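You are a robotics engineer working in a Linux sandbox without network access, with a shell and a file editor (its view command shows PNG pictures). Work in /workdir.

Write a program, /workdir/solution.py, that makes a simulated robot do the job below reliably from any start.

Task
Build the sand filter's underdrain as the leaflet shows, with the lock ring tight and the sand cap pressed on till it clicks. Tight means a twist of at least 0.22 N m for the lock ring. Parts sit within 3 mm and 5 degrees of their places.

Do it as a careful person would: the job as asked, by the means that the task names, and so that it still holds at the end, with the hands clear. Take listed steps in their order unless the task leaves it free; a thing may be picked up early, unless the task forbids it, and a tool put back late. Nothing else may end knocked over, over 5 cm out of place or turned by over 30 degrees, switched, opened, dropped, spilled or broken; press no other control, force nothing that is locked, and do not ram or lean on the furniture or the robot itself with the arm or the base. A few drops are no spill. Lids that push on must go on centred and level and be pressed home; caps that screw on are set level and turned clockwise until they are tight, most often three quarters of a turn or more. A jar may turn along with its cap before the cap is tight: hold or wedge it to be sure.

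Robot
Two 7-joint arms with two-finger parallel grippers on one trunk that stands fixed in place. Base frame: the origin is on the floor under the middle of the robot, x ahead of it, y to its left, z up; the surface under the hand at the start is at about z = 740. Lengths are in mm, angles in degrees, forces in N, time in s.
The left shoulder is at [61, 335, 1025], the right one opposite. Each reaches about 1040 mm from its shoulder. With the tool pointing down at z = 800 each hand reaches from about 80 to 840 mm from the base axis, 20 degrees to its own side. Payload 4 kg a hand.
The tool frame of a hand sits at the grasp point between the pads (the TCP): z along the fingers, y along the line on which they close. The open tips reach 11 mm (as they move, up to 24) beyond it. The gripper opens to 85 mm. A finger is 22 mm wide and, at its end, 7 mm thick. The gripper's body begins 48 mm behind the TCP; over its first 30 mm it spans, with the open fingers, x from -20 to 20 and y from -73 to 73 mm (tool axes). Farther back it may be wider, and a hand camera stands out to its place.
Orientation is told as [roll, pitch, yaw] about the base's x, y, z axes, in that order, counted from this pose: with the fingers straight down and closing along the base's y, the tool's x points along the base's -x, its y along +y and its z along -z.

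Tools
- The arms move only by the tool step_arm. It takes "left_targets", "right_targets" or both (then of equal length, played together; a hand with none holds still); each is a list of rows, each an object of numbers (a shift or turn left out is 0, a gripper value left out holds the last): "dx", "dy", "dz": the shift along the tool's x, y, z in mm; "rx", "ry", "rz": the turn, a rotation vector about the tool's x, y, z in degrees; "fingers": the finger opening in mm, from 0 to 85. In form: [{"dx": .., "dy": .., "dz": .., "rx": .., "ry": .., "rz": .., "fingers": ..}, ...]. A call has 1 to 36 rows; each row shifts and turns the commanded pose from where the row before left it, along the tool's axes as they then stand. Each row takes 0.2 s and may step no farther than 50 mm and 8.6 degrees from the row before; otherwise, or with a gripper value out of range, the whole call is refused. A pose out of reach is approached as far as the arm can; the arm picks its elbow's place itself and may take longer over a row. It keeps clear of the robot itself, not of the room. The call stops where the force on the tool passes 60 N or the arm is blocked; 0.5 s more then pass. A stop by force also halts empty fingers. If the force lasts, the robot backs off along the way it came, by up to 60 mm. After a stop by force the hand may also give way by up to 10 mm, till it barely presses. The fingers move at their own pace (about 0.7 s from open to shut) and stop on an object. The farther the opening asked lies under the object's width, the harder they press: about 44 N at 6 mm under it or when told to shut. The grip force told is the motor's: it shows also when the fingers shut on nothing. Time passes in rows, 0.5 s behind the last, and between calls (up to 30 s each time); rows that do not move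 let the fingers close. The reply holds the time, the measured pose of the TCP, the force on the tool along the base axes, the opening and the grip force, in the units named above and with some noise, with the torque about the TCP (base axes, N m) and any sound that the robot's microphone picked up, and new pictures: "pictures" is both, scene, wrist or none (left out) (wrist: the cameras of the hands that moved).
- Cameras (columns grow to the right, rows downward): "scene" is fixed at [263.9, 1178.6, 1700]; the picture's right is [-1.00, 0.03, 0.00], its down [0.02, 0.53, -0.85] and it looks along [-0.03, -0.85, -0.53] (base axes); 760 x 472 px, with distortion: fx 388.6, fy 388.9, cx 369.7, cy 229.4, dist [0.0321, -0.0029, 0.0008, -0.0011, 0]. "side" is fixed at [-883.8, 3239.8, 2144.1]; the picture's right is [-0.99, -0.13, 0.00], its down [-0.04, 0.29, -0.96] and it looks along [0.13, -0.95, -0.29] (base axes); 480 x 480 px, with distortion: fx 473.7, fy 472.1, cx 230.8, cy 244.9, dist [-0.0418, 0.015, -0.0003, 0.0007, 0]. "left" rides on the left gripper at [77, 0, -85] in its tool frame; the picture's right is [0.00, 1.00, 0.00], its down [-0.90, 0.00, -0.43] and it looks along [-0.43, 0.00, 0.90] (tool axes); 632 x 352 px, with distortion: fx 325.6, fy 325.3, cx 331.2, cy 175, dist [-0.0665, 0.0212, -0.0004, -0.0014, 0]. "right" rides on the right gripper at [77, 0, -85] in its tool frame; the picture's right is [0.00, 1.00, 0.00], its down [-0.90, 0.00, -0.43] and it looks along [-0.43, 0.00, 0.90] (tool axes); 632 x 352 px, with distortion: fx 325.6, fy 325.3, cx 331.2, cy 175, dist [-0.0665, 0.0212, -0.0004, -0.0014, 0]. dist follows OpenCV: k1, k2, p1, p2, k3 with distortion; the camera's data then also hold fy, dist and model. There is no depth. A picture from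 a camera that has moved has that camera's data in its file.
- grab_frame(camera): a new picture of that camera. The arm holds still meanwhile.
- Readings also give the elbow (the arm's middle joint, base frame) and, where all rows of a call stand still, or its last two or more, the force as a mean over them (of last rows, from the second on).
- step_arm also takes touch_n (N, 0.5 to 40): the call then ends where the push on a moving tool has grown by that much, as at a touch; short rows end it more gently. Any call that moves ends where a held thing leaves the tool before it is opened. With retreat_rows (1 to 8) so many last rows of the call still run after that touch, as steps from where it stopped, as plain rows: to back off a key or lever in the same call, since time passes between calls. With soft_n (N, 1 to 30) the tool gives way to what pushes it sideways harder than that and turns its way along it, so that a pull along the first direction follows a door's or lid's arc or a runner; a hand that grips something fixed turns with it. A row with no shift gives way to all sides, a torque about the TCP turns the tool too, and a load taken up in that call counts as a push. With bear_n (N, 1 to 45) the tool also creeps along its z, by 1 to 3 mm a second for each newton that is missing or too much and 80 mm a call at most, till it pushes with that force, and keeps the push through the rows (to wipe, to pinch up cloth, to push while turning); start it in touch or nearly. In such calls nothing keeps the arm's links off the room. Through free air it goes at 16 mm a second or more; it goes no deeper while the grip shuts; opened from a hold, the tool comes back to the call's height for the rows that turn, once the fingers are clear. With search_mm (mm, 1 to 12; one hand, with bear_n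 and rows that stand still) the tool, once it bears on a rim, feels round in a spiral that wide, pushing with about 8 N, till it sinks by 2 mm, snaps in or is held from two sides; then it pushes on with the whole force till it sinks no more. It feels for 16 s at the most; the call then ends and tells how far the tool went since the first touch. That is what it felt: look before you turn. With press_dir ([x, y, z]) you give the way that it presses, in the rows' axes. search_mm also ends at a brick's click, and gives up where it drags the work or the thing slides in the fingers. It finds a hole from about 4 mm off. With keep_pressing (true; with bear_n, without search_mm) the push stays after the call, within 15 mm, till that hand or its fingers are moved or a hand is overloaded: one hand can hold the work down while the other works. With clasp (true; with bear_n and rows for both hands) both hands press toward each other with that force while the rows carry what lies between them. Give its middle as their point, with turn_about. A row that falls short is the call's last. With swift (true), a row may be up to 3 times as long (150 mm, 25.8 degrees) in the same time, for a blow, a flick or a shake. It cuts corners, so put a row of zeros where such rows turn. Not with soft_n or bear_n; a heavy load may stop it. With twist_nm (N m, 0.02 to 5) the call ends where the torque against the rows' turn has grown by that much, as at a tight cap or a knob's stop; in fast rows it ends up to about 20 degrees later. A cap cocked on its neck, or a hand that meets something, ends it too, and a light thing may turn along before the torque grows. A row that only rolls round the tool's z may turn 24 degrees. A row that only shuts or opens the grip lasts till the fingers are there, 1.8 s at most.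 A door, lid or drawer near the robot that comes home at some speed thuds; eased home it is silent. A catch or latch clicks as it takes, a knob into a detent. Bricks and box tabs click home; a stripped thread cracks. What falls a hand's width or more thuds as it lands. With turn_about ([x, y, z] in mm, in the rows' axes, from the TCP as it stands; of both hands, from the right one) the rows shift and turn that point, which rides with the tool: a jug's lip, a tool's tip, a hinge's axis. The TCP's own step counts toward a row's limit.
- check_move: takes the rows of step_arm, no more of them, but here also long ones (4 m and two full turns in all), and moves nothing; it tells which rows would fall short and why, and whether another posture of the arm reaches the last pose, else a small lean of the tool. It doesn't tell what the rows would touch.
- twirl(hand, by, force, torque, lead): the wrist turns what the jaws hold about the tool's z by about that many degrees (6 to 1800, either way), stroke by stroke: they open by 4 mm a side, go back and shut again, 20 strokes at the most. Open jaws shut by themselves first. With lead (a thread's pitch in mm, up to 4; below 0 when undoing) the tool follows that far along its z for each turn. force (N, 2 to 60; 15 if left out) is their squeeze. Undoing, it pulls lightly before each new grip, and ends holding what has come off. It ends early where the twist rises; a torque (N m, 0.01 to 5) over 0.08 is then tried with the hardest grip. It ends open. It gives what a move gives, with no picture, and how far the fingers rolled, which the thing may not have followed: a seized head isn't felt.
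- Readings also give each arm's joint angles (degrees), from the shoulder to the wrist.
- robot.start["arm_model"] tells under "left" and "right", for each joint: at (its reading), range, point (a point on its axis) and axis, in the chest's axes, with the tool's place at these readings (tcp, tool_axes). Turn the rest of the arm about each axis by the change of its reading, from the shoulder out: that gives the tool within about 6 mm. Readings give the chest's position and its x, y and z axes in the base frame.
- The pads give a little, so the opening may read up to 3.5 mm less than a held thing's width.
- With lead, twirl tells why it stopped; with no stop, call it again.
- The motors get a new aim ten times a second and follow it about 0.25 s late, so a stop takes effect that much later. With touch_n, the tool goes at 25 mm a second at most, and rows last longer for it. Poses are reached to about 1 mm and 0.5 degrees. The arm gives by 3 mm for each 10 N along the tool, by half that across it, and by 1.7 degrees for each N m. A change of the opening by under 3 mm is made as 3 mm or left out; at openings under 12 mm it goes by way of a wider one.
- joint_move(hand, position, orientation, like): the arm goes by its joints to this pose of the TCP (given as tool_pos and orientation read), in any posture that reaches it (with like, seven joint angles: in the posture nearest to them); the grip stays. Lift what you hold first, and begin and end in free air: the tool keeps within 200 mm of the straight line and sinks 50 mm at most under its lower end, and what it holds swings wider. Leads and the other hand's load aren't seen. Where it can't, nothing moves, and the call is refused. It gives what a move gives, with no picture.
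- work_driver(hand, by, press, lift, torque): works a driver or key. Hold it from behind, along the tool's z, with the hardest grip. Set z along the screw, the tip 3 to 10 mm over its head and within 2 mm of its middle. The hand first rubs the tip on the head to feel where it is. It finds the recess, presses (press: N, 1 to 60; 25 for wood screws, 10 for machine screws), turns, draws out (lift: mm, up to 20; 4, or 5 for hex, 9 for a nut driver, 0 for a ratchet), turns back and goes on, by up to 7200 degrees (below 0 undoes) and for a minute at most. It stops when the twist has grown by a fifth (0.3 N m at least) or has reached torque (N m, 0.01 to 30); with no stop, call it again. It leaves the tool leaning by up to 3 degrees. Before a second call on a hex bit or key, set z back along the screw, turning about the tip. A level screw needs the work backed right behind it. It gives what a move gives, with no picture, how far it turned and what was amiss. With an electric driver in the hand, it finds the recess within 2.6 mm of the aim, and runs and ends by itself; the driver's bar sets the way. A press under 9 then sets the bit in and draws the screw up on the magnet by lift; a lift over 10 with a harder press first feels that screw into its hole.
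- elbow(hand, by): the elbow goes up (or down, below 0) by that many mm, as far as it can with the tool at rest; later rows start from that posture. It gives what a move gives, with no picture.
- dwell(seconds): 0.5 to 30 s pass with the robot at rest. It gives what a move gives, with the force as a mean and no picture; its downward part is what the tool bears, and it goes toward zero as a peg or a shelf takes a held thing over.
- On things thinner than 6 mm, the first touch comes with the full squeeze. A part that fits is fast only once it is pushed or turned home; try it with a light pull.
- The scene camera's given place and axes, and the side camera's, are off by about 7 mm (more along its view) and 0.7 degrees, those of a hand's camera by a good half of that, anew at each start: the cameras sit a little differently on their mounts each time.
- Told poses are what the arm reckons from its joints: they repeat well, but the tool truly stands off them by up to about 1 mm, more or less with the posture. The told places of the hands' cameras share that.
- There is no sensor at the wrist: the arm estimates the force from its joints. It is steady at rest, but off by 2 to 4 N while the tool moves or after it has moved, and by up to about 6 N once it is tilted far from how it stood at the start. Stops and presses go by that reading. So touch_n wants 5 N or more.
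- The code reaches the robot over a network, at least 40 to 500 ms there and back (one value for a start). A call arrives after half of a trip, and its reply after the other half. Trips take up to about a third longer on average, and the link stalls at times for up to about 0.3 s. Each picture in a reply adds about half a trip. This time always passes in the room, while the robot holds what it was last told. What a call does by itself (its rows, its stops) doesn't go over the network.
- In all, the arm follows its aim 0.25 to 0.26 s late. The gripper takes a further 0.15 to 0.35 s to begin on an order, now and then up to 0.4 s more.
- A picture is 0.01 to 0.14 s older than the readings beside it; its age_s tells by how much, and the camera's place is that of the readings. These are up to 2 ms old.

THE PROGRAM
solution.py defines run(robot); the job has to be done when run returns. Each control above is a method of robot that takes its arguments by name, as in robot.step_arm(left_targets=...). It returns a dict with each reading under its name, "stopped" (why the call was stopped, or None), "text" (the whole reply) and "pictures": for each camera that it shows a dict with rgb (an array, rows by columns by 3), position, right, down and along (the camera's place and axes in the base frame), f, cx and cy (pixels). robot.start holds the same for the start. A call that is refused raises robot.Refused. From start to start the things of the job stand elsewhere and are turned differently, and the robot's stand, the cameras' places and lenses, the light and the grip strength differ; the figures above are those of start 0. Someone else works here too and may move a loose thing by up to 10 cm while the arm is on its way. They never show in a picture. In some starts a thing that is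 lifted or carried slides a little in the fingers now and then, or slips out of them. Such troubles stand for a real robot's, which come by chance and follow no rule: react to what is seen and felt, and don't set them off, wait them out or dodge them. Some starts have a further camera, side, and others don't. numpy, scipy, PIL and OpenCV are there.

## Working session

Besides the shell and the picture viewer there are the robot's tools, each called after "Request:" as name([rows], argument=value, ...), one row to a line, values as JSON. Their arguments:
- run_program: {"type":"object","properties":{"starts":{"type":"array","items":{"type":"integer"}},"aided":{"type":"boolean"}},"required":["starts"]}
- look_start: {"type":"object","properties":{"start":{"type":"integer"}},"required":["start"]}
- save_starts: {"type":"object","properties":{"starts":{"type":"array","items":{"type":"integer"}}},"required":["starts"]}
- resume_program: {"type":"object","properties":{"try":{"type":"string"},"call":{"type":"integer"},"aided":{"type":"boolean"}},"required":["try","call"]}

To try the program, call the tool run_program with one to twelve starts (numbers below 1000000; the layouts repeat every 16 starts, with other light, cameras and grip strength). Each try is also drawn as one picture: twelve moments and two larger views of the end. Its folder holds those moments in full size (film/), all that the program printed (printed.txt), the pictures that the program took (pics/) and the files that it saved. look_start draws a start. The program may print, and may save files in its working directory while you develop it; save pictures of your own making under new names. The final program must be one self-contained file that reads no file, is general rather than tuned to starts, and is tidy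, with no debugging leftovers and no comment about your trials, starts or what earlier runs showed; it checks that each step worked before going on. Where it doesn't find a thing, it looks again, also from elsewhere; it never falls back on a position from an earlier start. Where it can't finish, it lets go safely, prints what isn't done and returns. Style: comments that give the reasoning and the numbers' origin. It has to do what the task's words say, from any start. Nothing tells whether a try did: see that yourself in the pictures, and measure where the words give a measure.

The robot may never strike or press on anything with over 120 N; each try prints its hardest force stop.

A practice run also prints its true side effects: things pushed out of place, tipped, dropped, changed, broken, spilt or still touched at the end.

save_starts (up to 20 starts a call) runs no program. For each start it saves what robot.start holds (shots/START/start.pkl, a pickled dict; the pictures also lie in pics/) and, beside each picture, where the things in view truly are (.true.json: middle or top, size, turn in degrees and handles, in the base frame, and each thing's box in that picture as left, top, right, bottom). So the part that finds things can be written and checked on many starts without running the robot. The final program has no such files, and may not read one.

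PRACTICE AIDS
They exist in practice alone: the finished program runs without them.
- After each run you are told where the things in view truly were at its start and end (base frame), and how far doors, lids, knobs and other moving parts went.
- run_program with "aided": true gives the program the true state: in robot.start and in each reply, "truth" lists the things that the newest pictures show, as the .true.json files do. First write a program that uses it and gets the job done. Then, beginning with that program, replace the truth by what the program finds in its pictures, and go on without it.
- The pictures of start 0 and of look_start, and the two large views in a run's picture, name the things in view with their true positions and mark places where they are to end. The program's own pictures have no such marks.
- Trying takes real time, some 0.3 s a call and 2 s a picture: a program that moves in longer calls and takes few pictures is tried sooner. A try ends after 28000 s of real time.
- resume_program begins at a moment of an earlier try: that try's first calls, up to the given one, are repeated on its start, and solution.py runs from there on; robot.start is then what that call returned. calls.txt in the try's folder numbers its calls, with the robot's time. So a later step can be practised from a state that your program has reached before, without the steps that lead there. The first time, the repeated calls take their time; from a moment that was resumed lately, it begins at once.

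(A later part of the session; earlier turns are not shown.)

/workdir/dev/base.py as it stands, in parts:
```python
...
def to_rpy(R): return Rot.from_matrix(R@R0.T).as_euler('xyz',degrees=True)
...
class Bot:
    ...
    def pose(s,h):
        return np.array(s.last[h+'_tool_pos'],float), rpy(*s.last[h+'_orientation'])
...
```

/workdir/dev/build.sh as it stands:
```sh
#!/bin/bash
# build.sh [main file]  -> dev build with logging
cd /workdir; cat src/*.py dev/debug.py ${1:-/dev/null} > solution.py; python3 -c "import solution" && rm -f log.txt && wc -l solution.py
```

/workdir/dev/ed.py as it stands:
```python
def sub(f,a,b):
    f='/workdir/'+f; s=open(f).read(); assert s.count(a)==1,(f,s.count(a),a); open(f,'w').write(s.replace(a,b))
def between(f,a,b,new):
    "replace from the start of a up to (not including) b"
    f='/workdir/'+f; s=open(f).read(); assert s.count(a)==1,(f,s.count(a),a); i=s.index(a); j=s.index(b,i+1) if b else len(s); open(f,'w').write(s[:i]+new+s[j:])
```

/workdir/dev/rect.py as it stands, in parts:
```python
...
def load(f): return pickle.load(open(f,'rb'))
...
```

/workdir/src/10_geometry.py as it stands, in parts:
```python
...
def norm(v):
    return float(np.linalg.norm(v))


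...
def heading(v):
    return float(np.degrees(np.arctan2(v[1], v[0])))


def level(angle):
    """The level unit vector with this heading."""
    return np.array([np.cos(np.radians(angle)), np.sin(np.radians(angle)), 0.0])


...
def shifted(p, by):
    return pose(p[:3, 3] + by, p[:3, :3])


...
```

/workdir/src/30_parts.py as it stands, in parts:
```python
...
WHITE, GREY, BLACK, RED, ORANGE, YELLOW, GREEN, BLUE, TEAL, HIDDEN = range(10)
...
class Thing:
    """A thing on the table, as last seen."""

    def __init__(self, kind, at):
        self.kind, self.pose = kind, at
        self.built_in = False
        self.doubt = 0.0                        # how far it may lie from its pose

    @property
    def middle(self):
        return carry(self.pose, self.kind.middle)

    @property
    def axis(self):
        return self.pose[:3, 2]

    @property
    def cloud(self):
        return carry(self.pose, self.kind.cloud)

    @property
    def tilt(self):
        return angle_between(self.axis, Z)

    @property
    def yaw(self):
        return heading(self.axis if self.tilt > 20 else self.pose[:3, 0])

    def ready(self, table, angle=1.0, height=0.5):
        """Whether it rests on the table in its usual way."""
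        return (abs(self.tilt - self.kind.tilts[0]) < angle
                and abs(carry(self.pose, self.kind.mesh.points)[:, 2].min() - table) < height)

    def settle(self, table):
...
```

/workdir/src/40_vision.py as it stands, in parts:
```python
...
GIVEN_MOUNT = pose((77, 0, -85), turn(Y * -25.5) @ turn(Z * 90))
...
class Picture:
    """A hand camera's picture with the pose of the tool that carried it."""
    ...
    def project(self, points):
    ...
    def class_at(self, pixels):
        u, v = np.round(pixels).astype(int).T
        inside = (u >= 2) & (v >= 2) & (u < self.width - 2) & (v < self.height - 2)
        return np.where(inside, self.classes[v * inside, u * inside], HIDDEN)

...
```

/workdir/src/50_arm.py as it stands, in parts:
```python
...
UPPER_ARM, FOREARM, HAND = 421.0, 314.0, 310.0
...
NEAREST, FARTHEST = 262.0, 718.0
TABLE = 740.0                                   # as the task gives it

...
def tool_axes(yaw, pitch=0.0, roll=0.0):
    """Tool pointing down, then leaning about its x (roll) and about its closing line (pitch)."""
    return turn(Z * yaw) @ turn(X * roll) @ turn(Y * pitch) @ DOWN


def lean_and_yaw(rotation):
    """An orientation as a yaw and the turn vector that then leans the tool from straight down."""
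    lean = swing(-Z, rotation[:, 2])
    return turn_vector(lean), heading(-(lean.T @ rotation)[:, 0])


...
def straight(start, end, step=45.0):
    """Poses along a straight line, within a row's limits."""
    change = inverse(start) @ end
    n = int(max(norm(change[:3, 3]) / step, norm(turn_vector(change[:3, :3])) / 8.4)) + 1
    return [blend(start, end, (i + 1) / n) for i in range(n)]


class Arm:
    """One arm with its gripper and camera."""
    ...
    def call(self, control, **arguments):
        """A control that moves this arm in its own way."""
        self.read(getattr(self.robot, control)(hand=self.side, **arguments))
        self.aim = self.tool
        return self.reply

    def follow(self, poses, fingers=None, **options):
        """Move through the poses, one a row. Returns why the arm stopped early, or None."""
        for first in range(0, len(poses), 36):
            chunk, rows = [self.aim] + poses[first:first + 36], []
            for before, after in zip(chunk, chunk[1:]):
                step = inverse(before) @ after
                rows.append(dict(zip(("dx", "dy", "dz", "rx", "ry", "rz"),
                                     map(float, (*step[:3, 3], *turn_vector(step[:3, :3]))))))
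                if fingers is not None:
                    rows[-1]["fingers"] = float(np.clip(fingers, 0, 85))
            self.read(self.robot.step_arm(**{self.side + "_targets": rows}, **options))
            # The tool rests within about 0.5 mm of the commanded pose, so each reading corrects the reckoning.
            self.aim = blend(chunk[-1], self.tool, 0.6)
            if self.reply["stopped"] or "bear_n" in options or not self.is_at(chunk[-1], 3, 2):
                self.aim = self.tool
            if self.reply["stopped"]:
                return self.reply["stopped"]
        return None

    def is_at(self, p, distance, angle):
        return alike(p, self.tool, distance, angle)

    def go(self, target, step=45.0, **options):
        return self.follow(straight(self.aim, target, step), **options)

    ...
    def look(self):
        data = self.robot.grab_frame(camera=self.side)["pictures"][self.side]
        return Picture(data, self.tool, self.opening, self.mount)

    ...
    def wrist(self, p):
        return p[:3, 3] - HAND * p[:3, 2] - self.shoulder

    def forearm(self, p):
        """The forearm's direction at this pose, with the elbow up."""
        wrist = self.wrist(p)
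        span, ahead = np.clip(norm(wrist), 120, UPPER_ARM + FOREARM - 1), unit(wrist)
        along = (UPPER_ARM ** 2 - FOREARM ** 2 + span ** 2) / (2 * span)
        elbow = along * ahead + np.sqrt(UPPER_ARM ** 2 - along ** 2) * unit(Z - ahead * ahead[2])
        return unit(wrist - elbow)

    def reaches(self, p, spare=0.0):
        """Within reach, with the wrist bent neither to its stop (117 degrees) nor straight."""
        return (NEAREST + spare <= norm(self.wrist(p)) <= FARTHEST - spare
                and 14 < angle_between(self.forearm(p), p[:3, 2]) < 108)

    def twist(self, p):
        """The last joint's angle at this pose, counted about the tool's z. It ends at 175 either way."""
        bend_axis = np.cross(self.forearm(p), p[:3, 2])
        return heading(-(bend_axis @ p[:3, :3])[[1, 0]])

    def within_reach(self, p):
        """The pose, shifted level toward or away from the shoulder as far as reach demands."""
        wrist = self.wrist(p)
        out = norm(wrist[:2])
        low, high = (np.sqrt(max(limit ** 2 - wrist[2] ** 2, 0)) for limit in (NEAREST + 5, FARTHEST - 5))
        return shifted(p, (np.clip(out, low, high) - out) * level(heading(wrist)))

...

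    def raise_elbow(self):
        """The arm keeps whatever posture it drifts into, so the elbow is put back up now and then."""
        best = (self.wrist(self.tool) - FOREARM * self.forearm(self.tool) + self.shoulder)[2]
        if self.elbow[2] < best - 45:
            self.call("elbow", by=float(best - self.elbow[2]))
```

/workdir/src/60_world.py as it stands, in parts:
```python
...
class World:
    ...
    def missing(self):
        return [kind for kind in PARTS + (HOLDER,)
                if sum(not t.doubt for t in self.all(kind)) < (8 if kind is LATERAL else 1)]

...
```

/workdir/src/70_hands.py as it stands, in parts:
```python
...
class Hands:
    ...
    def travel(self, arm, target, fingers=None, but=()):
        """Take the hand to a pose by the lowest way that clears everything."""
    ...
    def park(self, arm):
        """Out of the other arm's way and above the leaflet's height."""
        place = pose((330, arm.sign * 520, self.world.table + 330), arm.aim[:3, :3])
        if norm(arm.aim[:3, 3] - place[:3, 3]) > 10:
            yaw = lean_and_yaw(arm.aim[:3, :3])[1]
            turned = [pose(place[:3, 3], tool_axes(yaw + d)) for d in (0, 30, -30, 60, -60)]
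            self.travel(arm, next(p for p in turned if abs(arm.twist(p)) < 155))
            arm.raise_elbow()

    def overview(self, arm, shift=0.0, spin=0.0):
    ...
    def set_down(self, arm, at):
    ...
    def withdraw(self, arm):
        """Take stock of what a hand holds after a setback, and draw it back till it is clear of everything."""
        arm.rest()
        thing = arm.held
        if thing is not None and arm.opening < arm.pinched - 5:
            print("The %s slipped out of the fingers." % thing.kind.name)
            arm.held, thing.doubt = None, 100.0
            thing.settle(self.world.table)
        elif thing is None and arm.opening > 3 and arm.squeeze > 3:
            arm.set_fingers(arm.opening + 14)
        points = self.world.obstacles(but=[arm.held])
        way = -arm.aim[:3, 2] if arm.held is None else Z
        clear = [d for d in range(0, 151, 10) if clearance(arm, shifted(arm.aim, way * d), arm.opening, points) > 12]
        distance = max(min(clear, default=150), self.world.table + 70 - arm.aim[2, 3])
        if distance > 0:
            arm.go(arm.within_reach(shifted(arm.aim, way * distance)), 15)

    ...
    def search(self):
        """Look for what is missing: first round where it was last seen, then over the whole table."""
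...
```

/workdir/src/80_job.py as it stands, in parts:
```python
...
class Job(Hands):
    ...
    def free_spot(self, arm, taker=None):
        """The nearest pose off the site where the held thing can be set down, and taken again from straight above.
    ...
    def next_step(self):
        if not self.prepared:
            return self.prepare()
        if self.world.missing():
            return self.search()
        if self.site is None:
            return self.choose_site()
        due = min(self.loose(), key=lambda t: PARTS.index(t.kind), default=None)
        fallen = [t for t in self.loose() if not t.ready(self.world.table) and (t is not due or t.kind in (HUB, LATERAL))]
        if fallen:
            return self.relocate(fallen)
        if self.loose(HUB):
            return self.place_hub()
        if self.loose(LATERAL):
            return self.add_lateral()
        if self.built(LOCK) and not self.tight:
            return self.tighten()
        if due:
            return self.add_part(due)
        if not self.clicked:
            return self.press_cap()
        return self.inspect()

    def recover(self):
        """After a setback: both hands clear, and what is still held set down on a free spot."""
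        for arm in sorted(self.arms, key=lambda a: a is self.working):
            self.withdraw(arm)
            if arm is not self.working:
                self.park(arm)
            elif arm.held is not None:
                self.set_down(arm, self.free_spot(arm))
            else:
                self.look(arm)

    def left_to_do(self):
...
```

```bash
cd /workdir && python3 -c "
import pickle,json
st=pickle.load(open('shots/2/start.pkl','rb'))
for s in ('left','right'):
    for k,v in st['arm_model'][s].items(): print(s,k,v)
print(st['chest position'])
"; grep -h "call elbow" runs/03[012]*/log.txt | wc -l;  grep -h "call elbow" runs/03[012]*/log.txt | cut -c1-170 | head -40; grep -l "out of reach" runs/03[012]*/log.txt;  grep -h "out of reach" runs/03[012]*/log.txt | cut -c1-300 | head -30
```

```text
left at [17.02, 21.33, -21.47, 74.84, 7.66, 85.26, 142.25]
left range [[-175.0, 175.0], [-126.0, 126.0], [-175.0, 175.0], [2.0, 145.0], [-175.0, 175.0], [-117.0, 117.0], [-175.0, 175.0]]
left point [[60.0, 330.0, -128.4], [61.6, 335.1, 0.0], [136.6, 318.8, 196.0], [205.9, 291.4, 392.8], [366.3, 159.1, 376.3], [449.6, 94.3, 367.5], [449.4, 94.2, 200.1]]
left axis [[0.0, 0.0, -1.0], [0.2926, 0.9562, 0.0], [0.3477, -0.1064, 0.9315], [0.5984, 0.7901, -0.1331], [0.7876, -0.6105, -0.0831], [0.6126, 0.7904, -0.0002], [-0.0006, 0.0002, -1.0]]
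left slides [False, False, False, False, False, False, False]
left tcp [449.3, 94.2, 58.0]
left tool_axes [[-1.0, 0.0006, 0.0006], [0.0006, 1.0, 0.0002], [-0.0006, 0.0002, -1.0]]
right at [26.83, 34.77, 52.47, 80.81, -27.48, 77.89, -153.66]
right range [[-175.0, 175.0], [-126.0, 126.0], [-175.0, 175.0], [2.0, 145.0], [-175.0, 175.0], [-117.0, 117.0], [-175.0, 175.0]]
right point [[60.0, -330.0, -128.4], [62.4, -334.8, 0.0], [172.4, -286.3, 172.8], [281.4, -226.9, 342.7], [465.8, -312.1, 295.7], [558.6, -358.0, 273.3], [558.3, -357.9, 105.8]]
right axis [[0.0, 0.0, 1.0], [-0.4513, 0.8924, 0.0], [-0.509, -0.2574, -0.8214], [0.3064, 0.8376, -0.4523], [-0.8754, 0.4346, 0.2117], [0.4444, 0.8958, -0.0014], [0.0024, 0.0004, 1.0]]
right slides [False, False, False, False, False, False, False]
right tcp [558.0, -358.0, -36.2]
right tool_axes [[-1.0, 0.0008, 0.0024], [0.0008, 1.0, -0.0004], [-0.0024, -0.0004, -1.0]]
[-0.0, -0.3, 1024.8]
28
[408]    call elbow {'by': 64.95613295062208} [460.2 408.5 836.5] [4.0, 30.8, 21.3, 111.4, -16.3, 40.9, -116.1] F [ 0.   0.1 -1.6] 
[624]    call elbow {'by': 59.711111493900034} [ 601.8 -245.8  846. ] [18.4, 43.7, 17.2, 81.3, -14.2, 57.2, -28.1] F [-1.1 -1.5  0. ] 
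[657]    call elbow {'by': 47.09459561424865} [550.9 -20.1 838.3] [43.5, 48.6, 22.1, 73.7, -18.8, 61.3, -34.4] F [-0.5 -0.2 -0.7] 
[633]    call elbow {'by': 45.83239153961131} [ 480.6 -403.6  965. ] [12.2, 21.9, 31.0, 97.6, -12.3, 63.9, 7.5] F [ 0.7  0.6 -0.1] 
[740]    call elbow {'by': 72.31196404926163} [ 329.7  519.6 1068.2] [-91.3, 9.1, -64.0, 97.9, 8.5, 78.1, 145.1] F [ 1.2  0.2 -0.2] 
[191]    call elbow {'by': 46.97839824586117} [415.7 164.6 837. ] [8.5, 30.6, -22.3, 113.3, 17.5, 39.2, 74.5] F [0.8 0.2 0.6] 
[374]    call elbow {'by': 48.27380522725707} [668.8 167.6 838.4] [25.3, 55.2, 24.5, 59.9, -21.3, 68.8, -135.2] F [0.6 0.9 1. ] 
[367]    call elbow {'by': 46.986403970500305} [556.7 251.1 837.8] [-1.8, 40.5, -17.3, 91.1, 14.5, 50.6, 127.7] F [ 0.5  0.4 -0.1] 
[664]    call elbow {'by': 64.24640858263501} [ 788.6 -267.   952.8] [15.7, 46.7, 22.2, 59.7, -18.3, 52.4, 4.9] F [-1.   0.2 -0.3] 
[149]    call elbow {'by': 170.2758532597952} [510.3 -39.2 867.1] [175.4, -68.6, 94.8, 84.5, 68.4, 87.3, 17.3] F [-0.4 -0.5 -0.6] 
[151]    call elbow {'by': 166.99370795117375} [510.  -37.5 866.2] [175.4, -68.1, 95.7, 84.5, 67.6, 86.1, 25.5] F [-2.8 -0.7 -1. ] 
[159]    call elbow {'by': 140.38517102745413} [ 329.9 -519.8 1069.4] [68.9, -8.9, 97.2, 100.7, 8.7, 78.3, 130.3] F [-2.2 -0.9 -0.5] 
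[440]    call elbow {'by': 198.9008022359369} [416.8 -38.  842.8] [175.2, -67.9, 93.7, 101.8, 68.7, 82.0, -61.0] F [-1.4 -0.5 -2.2] 
[457]    call elbow {'by': 197.29188965001595} [ 452.9 -152.4  836.1] [174.6, -38.0, 140.1, 107.5, 32.7, 46.8, -21.7] F [-0.7  0.8 -1.3] 
[466]    call elbow {'by': 181.30900645850556} [434.5 -34.2 843.2] [175.4, -68.0, 94.6, 98.9, 68.9, 82.0, -47.3] F [-0.7 -1.7  0.1] 
[483]    call elbow {'by': 218.25845281716033} [ 453.6 -152.   836.3] [174.9, -38.0, 140.1, 107.3, 33.1, 47.0, -22.3] F [-0.7 -1.9 -2.6] 
[493]    call elbow {'by': 203.10272410603966} [435.9 -36.7 841. ] [175.4, -68.7, 94.3, 98.9, 69.7, 82.9, -48.4] F [-1.2  0.3 -1.5] 
[511]    call elbow {'by': 229.6378248385122} [ 451.9 -152.6  836.2] [174.7, -37.8, 140.3, 107.7, 32.5, 46.6, -21.6] F [-1.8 -0.3 -0.1] 
[520]    call elbow {'by': 186.22380167892652} [436.1 -35.8 841.9] [175.4, -68.0, 95.0, 98.6, 68.8, 82.0, -47.7] F [-2.   1.2 -0.9] 
[541]    call elbow {'by': 251.73980466810008} [ 452.6 -153.2  835.8] [174.6, -37.8, 140.2, 107.9, 33.0, 46.3, -22.0] F [-2.2  0.4 -1. ] 
[550]    call elbow {'by': 211.96160906108526} [435.7 -36.9 841.6] [175.4, -67.7, 95.4, 98.7, 68.5, 81.7, -47.5] F [-1.4 -0.2 -1.4] 
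[568]    call elbow {'by': 240.6078916546112} [ 452.1 -154.3  835.7] [175.1, -37.5, 141.3, 107.8, 31.9, 46.2, -21.0] F [-0.5 -0.4 -1.4] 
[577]    call elbow {'by': 184.97193610814656} [434.6 -36.3 842.3] [175.4, -68.7, 94.0, 99.0, 69.5, 83.0, -48.3] F [-0.2  0.  -0.6] 
[594]    call elbow {'by': 218.040780999449} [ 453.8 -153.9  836.1] [173.5, -38.4, 138.8, 107.4, 33.5, 47.2, -22.4] F [-1.5  1.5 -0.7] 
[604]    call elbow {'by': 191.70516928112534} [434.8 -37.9 841.2] [175.3, -69.0, 93.8, 99.1, 69.9, 83.4, -48.7] F [-2.   0.  -1.9] 
[622]    call elbow {'by': 134.2732007990587} [ 331.1 -520.2 1071.1] [69.3, -10.1, 95.8, 100.3, 10.3, 78.9, 101.6] F [-0.7 -0.6 -1.5] 
[449]    call elbow {'by': 69.44493664148786} [616.  408.4 836.6] [0.7, 45.8, 16.2, 78.8, -13.7, 57.2, -126.3] F [-0.9 -1.  -0.2] 
[841]    call elbow {'by': 90.17678365394431} [ 330.5 -520.1 1069.9] [41.1, 9.6, 88.9, 100.6, -9.7, 79.2, -117.8] F [-1.5  1.  -1.8] 
runs/032_start98/log.txt
[148]    follow right {} [510.4 -39.  866.8] F [-0.9  0.1 -0.9] open 41.3 right hand out of reach, approached as far as the arm can: row 1 (row 1: joint 1 at its end (1 is at the shoulder); short by 5.0 mm and 5.0 degrees)
[150]    follow right {} [509.8 -37.5 865.9] F [-2.8 -0.5 -1. ] open 41.3 right hand out of reach, approached as far as the arm can: row 2 (row 2: joint 1 at its end (1 is at the shoulder); short by 5.0 mm and 8.0 degrees)
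[439]    follow right {} [416.7 -37.5 842.7] F [-1.7 -0.3 -0.9] open 10.3 right hand out of reach, approached as far as the arm can: row 8 (row 8: joint 1 at its end (1 is at the shoulder); short by 15.0 mm and 2.0 degrees)
[465]    follow right {} [434.5 -33.9 843.3] F [-0.8 -1.5  0.1] open 10.1 right hand out of reach, approached as far as the arm can: row 5 (row 5: joint 1 at its end (1 is at the shoulder); short by 13.0 mm and 1.0 degrees)
[492]    follow right {} [435.7 -36.5 840.8] F [-2.2 -0.1 -1. ] open 10.3 right hand out of reach, approached as far as the arm can: row 5 (row 5: joint 1 at its end (1 is at the shoulder); short by 17.0 mm and 2.0 degrees)
[519]    follow right {} [436.  -35.2 842.1] F [-3.1  0.9 -0.6] open 10.3 right hand out of reach, approached as far as the arm can: row 5 (row 5: joint 1 at its end (1 is at the shoulder); short by 16.0 mm and 2.0 degrees)
[549]    follow right {} [435.6 -36.8 841.4] F [-0.5 -0.6 -1.1] open 10.8 right hand out of reach, approached as far as the arm can: row 5 (row 5: joint 1 at its end (1 is at the shoulder); short by 16.0 mm and 2.0 degrees)
[576]    follow right {} [434.7 -36.  842.5] F [-0.4  0.  -0.5] open 10.3 right hand out of reach, approached as far as the arm can: row 5 (row 5: joint 1 at its end (1 is at the shoulder); short by 15.0 mm and 2.0 degrees)
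[602]    follow right {} [434.8 -37.5 841.4] F [-2.1  0.  -2.2] open 10.3 right hand out of reach, approached as far as the arm can: row 5 (row 5: joint 1 at its end (1 is at the shoulder); short by 17.0 mm and 2.0 degrees)
```

```bash
cd /workdir && export OMP_NUM_THREADS=1 && grep -B6 -A12 "SETBACK the slotted lateral isn't where" runs/032_start100/log.txt | cut -c1-200; grep -B5 -A3 "SETBACK the slotted lateral isn't where" runs/030_start8/log.txt | cut -c1-200
```

```text
[303]    down [ 0.47 -0.13  0.27] [ 1.3 -0.6  2.1] [5.8, 57.7, -39.2, 81.7, 40.8, 55.1, 46.1]
[307]   pic 46 left [560.7 103.4 837.7]
[307]    seated 0.84 1.0 [0.   0.42 0.66] 0.42
[307] STATE s08 calls 143
[307] PICK slotted lateral [483.73 494.63 753.94] left cost 1.68 rpy [  0.  -0. -75.] twist -84.02
[314]   pic 47 left [488.2 475.2 838.6]
[314] SETBACK the slotted lateral isn't where it was
[314] STATE s09 calls 145
[318]   pic 48 left [488.2 475.1 838.6]
[321]   pic 49 left [ 437.6  546.8 1030.4]
[326]   pic 50 left [ 548.   518.1 1030.5]
[331]   pic 51 left [ 484.3  424.8 1030.5]
[331]    locate slotted lateral [] [np.float64(0.98)]
[331]    located [481.94 503.8  753.94] tilt 90.0 yaw -76.05 low 0.0
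[331]       TRUE {'name': 'slotted lateral', 'centre': [469.0, -45.0, 754.0], 'size': [100.0, 28.0, 28.0], 'yaw': -147.0, 'tilt': 0, 'foot_top_z': [740.0, 768.0]}
[331]       TRUE {'name': 'slotted lateral', 'centre': [776.0, 311.0, 754.0], 'size': [100.0, 28.0, 28.0], 'yaw': 112.0, 'tilt': 0, 'foot_top_z': [740.0, 768.0]}
[331]       TRUE {'name': 'slotted lateral', 'centre': [580.0, 215.0, 754.0], 'size': [100.0, 28.0, 28.0], 'yaw': -16.0, 'tilt': 0, 'foot_top_z': [740.0, 768.0]}
[331]       TRUE {'name': 'slotted lateral', 'centre': [488.0, 265.0, 754.0], 'size': [100.0, 28.0, 28.0], 'yaw': -91.0, 'tilt': 0, 'foot_top_z': [740.0, 768.0]}
[331]       TRUE {'name': 'slotted lateral', 'centre': [482.0, 504.0, 754.0], 'size': [100.0, 28.0, 28.0], 'yaw': -76.0, 'tilt': 0, 'foot_top_z': [740.0, 768.0]}
[308]   pic 50 left [484.1 101.  837.9]
[308]    seated 0.8 0.97 [0.   0.52 1.02] 0.36
[308] STATE s09 calls 157
[308] PICK slotted lateral [656.12 519.59 754.51] left cost 1.38 rpy [  0.  -0. 128.] twist 68.76
[312]   pic 51 left [642.3 535.  838.1]
[312] SETBACK the slotted lateral isn't where it was
[312] STATE s10 calls 159
[316]   pic 52 left [642.2 536.1 838.2]
[319]   pic 53 left [ 652.8  450.1 1030.8]
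```

```bash
cd /workdir && cp -r src /tmp/src_032 && cat dev/ed.py && cat > /tmp/cov.py <<'EOF'
import sys; sys.path.insert(0,'/workdir/dev')
from lib import *
st=load('/workdir/shots/2/start.pkl')
class R: start=st
arm=Arm(R,'left')
def lean(p):
    e=arm.wrist(p)-FOREARM*arm.forearm(p); return np.degrees(np.arctan2(e@level(heading(arm.wrist(p))),e[2]))
def cover(poses):
    xs,ys=np.arange(260,941,20),np.arange(-60,661,20)
    G=np.array([[x,y,754] for x in xs for y in ys],float); n=np.zeros(len(G),int)
    for x,y,yaw,pitch in poses:
        p=pose((x,y,1100),tool_axes(yaw,pitch))
        print((x,y,yaw,pitch),'lean',round(lean(p)),'span',round(norm(arm.wrist(p))),'twist',round(arm.twist(p)),arm.reaches(p))
        d=dict(st['pictures']['left']); d['rgb']=np.zeros_like(d['rgb'])+np.array([70,120,120],np.uint8)
        pic=Picture(d,p,85,GIVEN_MOUNT)
        ok=np.ones(len(G),bool)
        for o in ((0,0,0),(25,0,0),(-25,0,0),(0,25,0),(0,-25,0)): ok&=pic.class_at(pic.project(G+o))!=HIDDEN
        n+=ok
    n=n.reshape(len(xs),len(ys))
    print('     '+''.join('%-5d'%y for y in ys[::5]))
    for x,r in list(zip(xs,n))[::-2]: print('%4d '%x+''.join(str(v) if v else '.' for v in r))
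cover(((500, 60, 0, -8), (330, 420, 40, 6), (540, 400, 40, -10), (400, 250, 40, -3),(460, 230, 180, 18), (770, 200, 180, 25)))
cover(eval(sys.argv[1]))
EOF
export OMP_NUM_THREADS=1; python3 /tmp/cov.py "((500, 60, 0, -8), (410, 480, 50, 16), (540, 400, 40, -10), (450, 250, 40, 8),(540, 230, 180, 10), (770, 200, 180, 25))"
```

```text
def sub(f,a,b):
    f='/workdir/'+f; s=open(f).read(); assert s.count(a)==1,(f,s.count(a),a); open(f,'w').write(s.replace(a,b))
def between(f,a,b,new):
    "replace from the start of a up to (not including) b"
    f='/workdir/'+f; s=open(f).read(); assert s.count(a)==1,(f,s.count(a),a); i=s.index(a); j=s.index(b,i+1) if b else len(s); open(f,'w').write(s[:i]+new+s[j:])
(500, 60, 0, -8) lean 23 span 615 twist 145 True
(330, 420, 40, 6) lean 0 span 494 twist 160 True
(540, 400, 40, -10) lean 17 span 580 twist 143 True
(400, 250, 40, -3) lean 4 span 513 twist 123 True
(460, 230, 180, 18) lean 1 span 489 twist -21 True
(770, 200, 180, 25) lean 42 span 692 twist -14 True
     -60  40   140  240  340  440  540  640  
 940 2223333333433332222221111222122223331
 900 2223333333433432222222212223443333321
 860 2223333334444432222222233244444433221
 820 2233333334444433222222234444444443321
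 780 2233333334454433322223444444444433332
 740 2222222333554444443333333344445433332
 700 1222222234445544444333333333454444332
 660 2222222234444445455333333333333345552
 620 3333333455555555566544444444444444444
 580 3333333555555555555544444454444444333
 540 2223334444444444444444445544444433333
 500 2222234444444444444444444444443333333
 460 1111111333333333333333333334333333333
 420 1111111111333333333333333333343333333
 380 11.......1113333333332222222333444443
 340 .........1111113333332222222223334333
 300 .........1111111133332222222222222232
 260 .........1111111111232222222222222222
(500, 60, 0, -8) lean 23 span 615 twist 145 True
(410, 480, 50, 16) lean 20 span 588 twist 157 True
(540, 400, 40, -10) lean 17 span 580 twist 143 True
(450, 250, 40, 8) lean 15 span 572 twist 132 True
(540, 230, 180, 10) lean 17 span 580 twist -14 True
(770, 200, 180, 25) lean 42 span 692 twist -14 True
     -60  40   140  240  340  440  540  640  
 940 2223333222333332222221111111122223331
 900 2233333322333332222322211112333333321
 860 2233333333333322233332222133333333221
 820 2333333334333323333333323333333332221
 780 3333333334333333333345544433333322221
 740 3222222333334444444544433344333222221
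 700 2222222233334444445444333333442223221
 660 3333333355554445666555544444433344441
 620 3333333555555555566655544444334444432
 580 3333333455555555555555555443444333333
 540 3333333333444444444444555544433333333
 500 2223333333344444444444444443333333333
 460 1111122222222333333333333223333333333
 420 111.....22222223333333222221233333333
 380 .........1222222233332222222223344443
 340 .........1112222223332222222222234333
 300 .........1111112222232222222222222221
 260 ........11111111122222222222222222221
```

```bash
cd /workdir && export OMP_NUM_THREADS=1; python3 /tmp/cov.py "((500, 60, 0, -8), (400, 470, 60, 12), (540, 400, 40, -10), (460, 250, 40, 6),(500, 110, 160, 6), (770, 200, 180, 25))" | tail -26;  python3 /tmp/cov.py "((500, 60, 0, -8), (540, 400, 40, -10), (420, 460, 70, 10),  (480, 260, 110, 0),(490, 100, 160, 5), (770, 200, 180, 25))" | tail -26
```

```text
 260 .........1111111111232222222222222222
(500, 60, 0, -8) lean 23 span 615 twist 145 True
(400, 470, 60, 12) lean 14 span 563 twist 147 True
(540, 400, 40, -10) lean 17 span 580 twist 143 True
(460, 250, 40, 6) lean 16 span 575 twist 132 True
(500, 110, 160, 6) lean 20 span 599 twist -8 True
(770, 200, 180, 25) lean 42 span 692 twist -14 True
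     -60  40   140  240  340  440  540  640  
 940 2223333322333332222221122111122223331
 900 2233333332333332222223322112333333321
 860 2233333334333322222334443133333333221
 820 2333333334333322233334445533333332221
 780 3333333334333323333345555544333322221
 740 3222222333433444444544444544444222221
 700 2222222233344444455555555444443332222
 660 2222222233444446666555555444422223342
 620 2222222334455555566655555544333222222
 580 2223333444444555555555555553333332222
 540 2233333333333344444444555544333333222
 500 2222333333333334444444444443333333332
 460 1111111222222222333333233323333333333
 420 1111111112222222232222222222233333333
 380 1111111111112222221222222222222333333
 340 1111111111111122222122222222222223332
 300 1....11111111111222212222222222222211
 260 ......111111111111122222222222222222.
 260 .........1111111111232222222222222222
(500, 60, 0, -8) lean 23 span 615 twist 145 True
(540, 400, 40, -10) lean 17 span 580 twist 143 True
(420, 460, 70, 10) lean 14 span 564 twist 135 True
(480, 260, 110, 0) lean 15 span 574 twist 60 True
(490, 100, 160, 5) lean 21 span 601 twist -9 True
(770, 200, 180, 25) lean 42 span 692 twist -14 True
     -60  40   140  240  340  440  540  640  
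 940 2222222222333332222221111122232223331
 900 2222222222333332222222222223443333321
 860 2222222223333322222344444355554444332
 820 2222222223333322234444445555554443332
 780 2222222223333323334445555555544433332
 740 2111111222333444455544444455444333332
 700 1111111122223344555445555554443332221
 660 1111111122222234666555555554321112221
 620 1111111222233335566655555555221111122
 580 1111122333333344555555555553333322222
 540 2222222222222233344444555544433332222
 500 2222222222222333334444444444444444432
 460 1111111111112222223333333334444444444
 420 1111111111122222222222222233344444444
 380 1111111111122222221122222222222333333
 340 1111111111222222221112222222222223322
 300 11..111112222222222112222222222222111
 260 ......1122222222222211111122222222211
```

```bash
cd /workdir && export OMP_NUM_THREADS=1 && cat dev/resume.sh dev/m_b.py && cat > /tmp/e.py <<'EOF'
import sys; sys.path.insert(0,'/workdir/dev')
from ed import *
A='src/50_arm.py'
sub(A,'''        for first in range(0, len(poses), 36):
            chunk, rows = [self.aim] + poses[first:first + 36], []
''','''        while poses:
            chunk, poses, rows = [self.aim] + poses[:36], poses[36:], []
''')
sub(A,'''            if self.reply["stopped"]:
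                return self.reply["stopped"]
        return None
''','''            if self.reply["stopped"]:
                return self.reply["stopped"]
            if poses:                           # the next call starts from where the arm has really got
                poses = straight(self.aim, poses[0], 49) + poses[1:]
        return None
''')
sub(A,'''    def within_reach(self, p):
        """The pose, shifted level toward or away from the shoulder as far as reach demands."""
        wrist = self.wrist(p)
        out = norm(wrist[:2])
        low, high = (np.sqrt(max(limit ** 2 - wrist[2] ** 2, 0)) for limit in (NEAREST + 5, FARTHEST - 5))
        return''','''    def within_reach(self, p, lean=LEAN):
        """The pose, shifted level toward or away from the shoulder as far as reach and the upper arm's lean demand."""
        wrist, (ahead, up, _) = self.wrist(p), UPPER_ARM * level(90 - lean)
        out = norm(wrist[:2])
        low, high = (np.sqrt(max(limit ** 2 - wrist[2] ** 2, 0)) for limit in (NEAREST + 5, FARTHEST - 5))
        low = max(low, ahead + np.sqrt(max(FOREARM ** 2 - (wrist[2] - up) ** 2, 0)))
        return''')
sub(A,'''TABLE = 740.0 ''','''# With the upper arm upright, the first and third joints share one axis and drift against
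# each other till one meets its end. So on its ways it is kept leaning forward by this much.
LEAN = 12.0
TABLE = 740.0 ''')
between(A,'    def raise_elbow(self):',None,'''    @property
    def flipped(self):
        """Whether the arm has got into the mirrored posture, where its first and third joints lie near their ends."""
        return self.joints[1] < 0 or abs(self.joints[2]) > 100

    def unflip(self):
        """Go by the joints to the same pose in the usual posture. The tool swings out, so it needs free air."""
        like = -self.sign * heading(self.wrist(self.tool)), 20, 0, 75, 0, 85, self.sign * self.twist(self.tool)
        self.call("joint_move", position=self.tool[:3, 3].tolist(), orientation=to_rpy(self.tool[:3, :3]), like=list(like))

    def raise_elbow(self):
        """The arm keeps whatever posture it drifts into, so the elbow is put back up now and then."""
        best = (self.wrist(self.tool) - FOREARM * self.forearm(self.tool) + self.shoulder)[2]
        if self.elbow[2] < best - 45 and not self.flipped:
            self.call("elbow", by=float(best - self.elbow[2]))


''')
H='src/70_hands.py'
sub(H,'''        place = pose((330, arm.sign * 520, self.world.table + 330), arm.aim[:3, :3])
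        if norm(arm.aim[:3, 3] - place[:3, 3]) > 10:
            yaw = lean_and_yaw(arm.aim[:3, :3])[1]
            turned = [pose(place[:3, 3], tool_axes(yaw + d)) for d in (0, 30, -30, 60, -60)]
            self.travel(arm, next(p for p in turned if abs(arm.twist(p)) < 155))
            arm.raise_elbow()
''','''        place = np.array([440, arm.sign * 540, self.world.table + 330])
        if norm(arm.aim[:3, 3] - place) > 10:
            yaw = lean_and_yaw(arm.aim[:3, :3])[1]
            turned = [pose(place, tool_axes(yaw + d)) for d in (0, 30, -30, 60, -60)]
            self.travel(arm, next(p for p in turned if abs(arm.twist(p)) < 155))
        if arm.flipped:
            arm.unflip()
        arm.raise_elbow()
''')
sub(H,'''((500, 60, 0, -8), (330, 420, 40, 6), (540, 400, 40, -10), (400, 250, 40, -3),
                                 (460, 230, 180, 18), (770, 200, 180, 25))''','''((500, 60, 0, -8), (460, 250, 40, 6), (400, 470, 60, 12), (540, 400, 40, -10),
                                 (490, 110, 160, 3), (770, 200, 180, 25))''')
sub(H,'''            arm.go(arm.within_reach(shifted(arm.aim, way * distance)), 15)''','''            arm.go(arm.within_reach(shifted(arm.aim, way * distance), lean=-30), 15)''')
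J='src/80_job.py'
sub(J,'''        if self.world.missing():
            return self.search()
        if self.site''','''        if self.working and self.working.flipped:
            self.park(self.working)
        if self.world.missing():
            return self.search()
        if self.site''')
sub(J,'''            if arm is not self.working:
                self.park(arm)
            elif arm.held is not None:
                self.set_down(arm, self.free_spot(arm))
            else:
                self.look(arm)
''','''            if arm is not self.working or arm.flipped:
                self.park(arm)
            if arm.held is not None:
                self.set_down(arm, self.free_spot(arm))
            elif arm is self.working:
                self.look(arm)
''')
EOF
python3 /tmp/e.py; grep -n "STATE s0[34]\|STATE s17" runs/032_start98/log.txt
```

```text
#!/bin/bash
# resume.sh runs/NNN_startS/name.state main.py : dev build whose RESUME(robot) gives the Job at that state
cd /workdir; python3 - "$1" > /tmp/res.py <<'PY'
import sys,base64,pickle
am=pickle.load(open('/workdir/shots/0/start.pkl','rb'))['arm_model']
print("import base64 as _b64\n_S=%r\n_AM=%r"%(base64.b64encode(open(sys.argv[1],'rb').read()),am))
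print("def RESUME(robot):\n    robot.start.setdefault('arm_model',_AM); j=Job(robot); load_state(j,_pk.loads(_b64.b64decode(_S))); return j")
PY
cat $2 >> /tmp/res.py; dev/build.sh /tmp/res.py
def run(robot):
    import traceback
    j=RESUME(robot)
    try: j.build(); j.finish(); print(j.left_to_do())
    except Exception: print(traceback.format_exc()[-900:]); log(traceback.format_exc())
80:[145] STATE s03 calls 58
88:[151] STATE s04 calls 65
317:[443] STATE s17 calls 259
```

```bash
cd /workdir && export OMP_NUM_THREADS=1 && sed -i 's/lean=-30/lean=0/' src/70_hands.py && dev/resume.sh runs/032_start98/s04.state dev/m_b.py
```

```text
2308 solution.py
```

Request:
resume_program(try="032_start98", call=65, aided=true)

```text
start 98: the program ran to its end; ended at 723 s after 367 calls; force stops 0; side effects: none; picture: runs/033_start98/film.png
truly, at the start (base frame, mm): filter hub middle [398.0, -19.0, 772.0], turned -73.0 degrees; slotted lateral middle [368.0, 168.0, 754.0], turned 101.0 degrees; slotted lateral middle [654.0, 84.0, 754.0], turned -84.0 degrees; slotted lateral middle [598.0, 242.0, 754.0], turned 12.0 degrees; slotted lateral middle [759.0, 240.0, 754.0], turned 175.0 degrees; slotted lateral middle [385.0, 352.0, 754.0], turned -120.0 degrees; slotted lateral middle [484.0, 207.0, 754.0], turned 112.0 degrees; slotted lateral middle [521.0, 47.0, 754.0], turned -38.0 degrees; slotted lateral middle [559.0, 391.0, 754.0], turned -13.0 degrees; hub cover middle [383.0, -241.0, 747.0], turned 144.0 degrees; sealing ring middle [413.0, -351.0, 744.0], turned -166.0 degrees; standpipe middle [492.0, -429.0, 827.0], turned 51.0 degrees; diffuser basket middle [524.0, -324.0, 756.0], turned 33.0 degrees; diffuser shield middle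 [594.0, -90.0, 746.0], turned -23.0 degrees; lock ring middle [370.0, -129.0, 748.0], turned 91.0 degrees; sand cap middle [558.0, -463.0, 751.0], turned -127.0 degrees
truly, at the end (base frame, mm): filter hub middle [464.0, 31.0, 772.0], turned -86.0 degrees; slotted lateral middle [458.0, 115.0, 754.0], turned 94.0 degrees; slotted lateral middle [410.0, -32.0, 754.0], turned -130.0 degrees; slotted lateral middle [528.0, -24.0, 754.0], turned -41.0 degrees; slotted lateral middle [401.0, 86.0, 754.0], turned 140.0 degrees; slotted lateral middle [381.0, 25.0, 754.0], turned -175.0 degrees; slotted lateral middle [519.0, 94.0, 754.0], turned 49.0 degrees; slotted lateral middle [470.0, -53.0, 754.0], turned -85.0 degrees; slotted lateral middle [548.0, 37.0, 754.0], turned 4.0 degrees; hub cover middle [465.0, 31.0, 771.0], turned 137.0 degrees; standpipe middle [464.0, 32.0, 861.0], turned 103.0 degrees; diffuser basket middle [465.0, 32.0, 905.0], turned 73.0 degrees; lock ring middle [464.0, 31.0, 794.0], turned -151.0 degrees; pipe holder middle [630.0, -385.0, 753.0], turned -90.0 degrees
The lock ring holds a twist of 0.38 N m.
[]
```

```bash
cd /workdir && export OMP_NUM_THREADS=1 && head -12 runs/033_start98/log.txt | cut -c1-260; python3 dev/check.py 033; grep "call " runs/033_start98/log.txt | cut -c1-200
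```

```text
[162]    call joint_move {'position': [439.9, -540.5, 1069.6], 'orientation': [0.2, 0.2, -76.4], 'like': [-29.82285872082127, 20, 0, 75, 0, 85, 133.46665331080624]} [ 440.1 -541.  1069.4] [-29.8, 17.1, -0.6, 81.6, -0.1, 81.2, 133.1] F [-0.7  0.7  0.2] 
[162] PICK slotted lateral [520.21  44.73 753.99] right cost 2.05 rpy [  0.  -0. -38.] twist -102.32
[166]   pic 26 right [537.5  32.7 836.9]
[171]      settle [ 0.05 -0.59 -0.19]
[171]   pic 27 right [521.2  46.5 767.3]
[171]    at grasp 0.97 1.0 shift [-0.   -0.26 -0.25] [-0.   -0.36 -0.18] in tool [-0.4  -0.43 13.31] q [31.7, 56.3, -14.9, 71.6, 15.3, 54.1, 92.9]
[172]    closed 23.5 30.6 [-2.2 -0.1 -0.2]
[173] RELOCATE
[173]    spot [680.   -60.   739.99] pitch 0.0 of 0.0 spin -30 gap 35
[176]   pic 28 right [679.9 -60.  792.5]
[176]    grip [-0.32 -0.   13.31] free 0.96 0.69 [-0.1   0.02  0.21] [-0.   -0.13  0.22] 23.5
[178]    set down 25.3 [680.77 -59.72 753.68] wanted [680.   -60.   753.99] tilt 89.77
== 033_start98
   0.2/+0 | 1.2/+1 | 0.6/+0 | 0.4/+1 | 0.8/+1 | 0.4/+0 | 0.2/+1 | 0.2/+0 | cover 1.0 t0 | standp 1.1 t0 | basket 1.4 t0 | shield 1.0 t0 | ring 0.0 t0 | cap 1.0 t0
[470]    refit hub cover 0.78 0.49 [463.82  28.57 764.29] moved [ 1.5  -2.41  0.  ] 0.0
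   relocations 2  last twists ['0.14', '0.16', '0.23', '0.25', '0.31', '0.38'] grip ['30.6']
[162]    call joint_move {'position': [439.9, -540.5, 1069.6], 'orientation': [0.2, 0.2, -76.4], 'like': [-29.82285872082127, 20, 0, 75, 0, 85, 133.46665331080624]} [ 440.1 -541.  1069.4] [-29.8, 17.1
[723]    call elbow {'by': 56.75146820592499} [ 440.5 -539.5 1069.6] [-6.1, 18.1, 32.1, 82.6, -9.3, 82.0, -129.6] F [-1.5 -0.7 -0.9] 
```

```bash
cd /workdir && export OMP_NUM_THREADS=1 && dev/build.sh
```

```text
2298 solution.py
```

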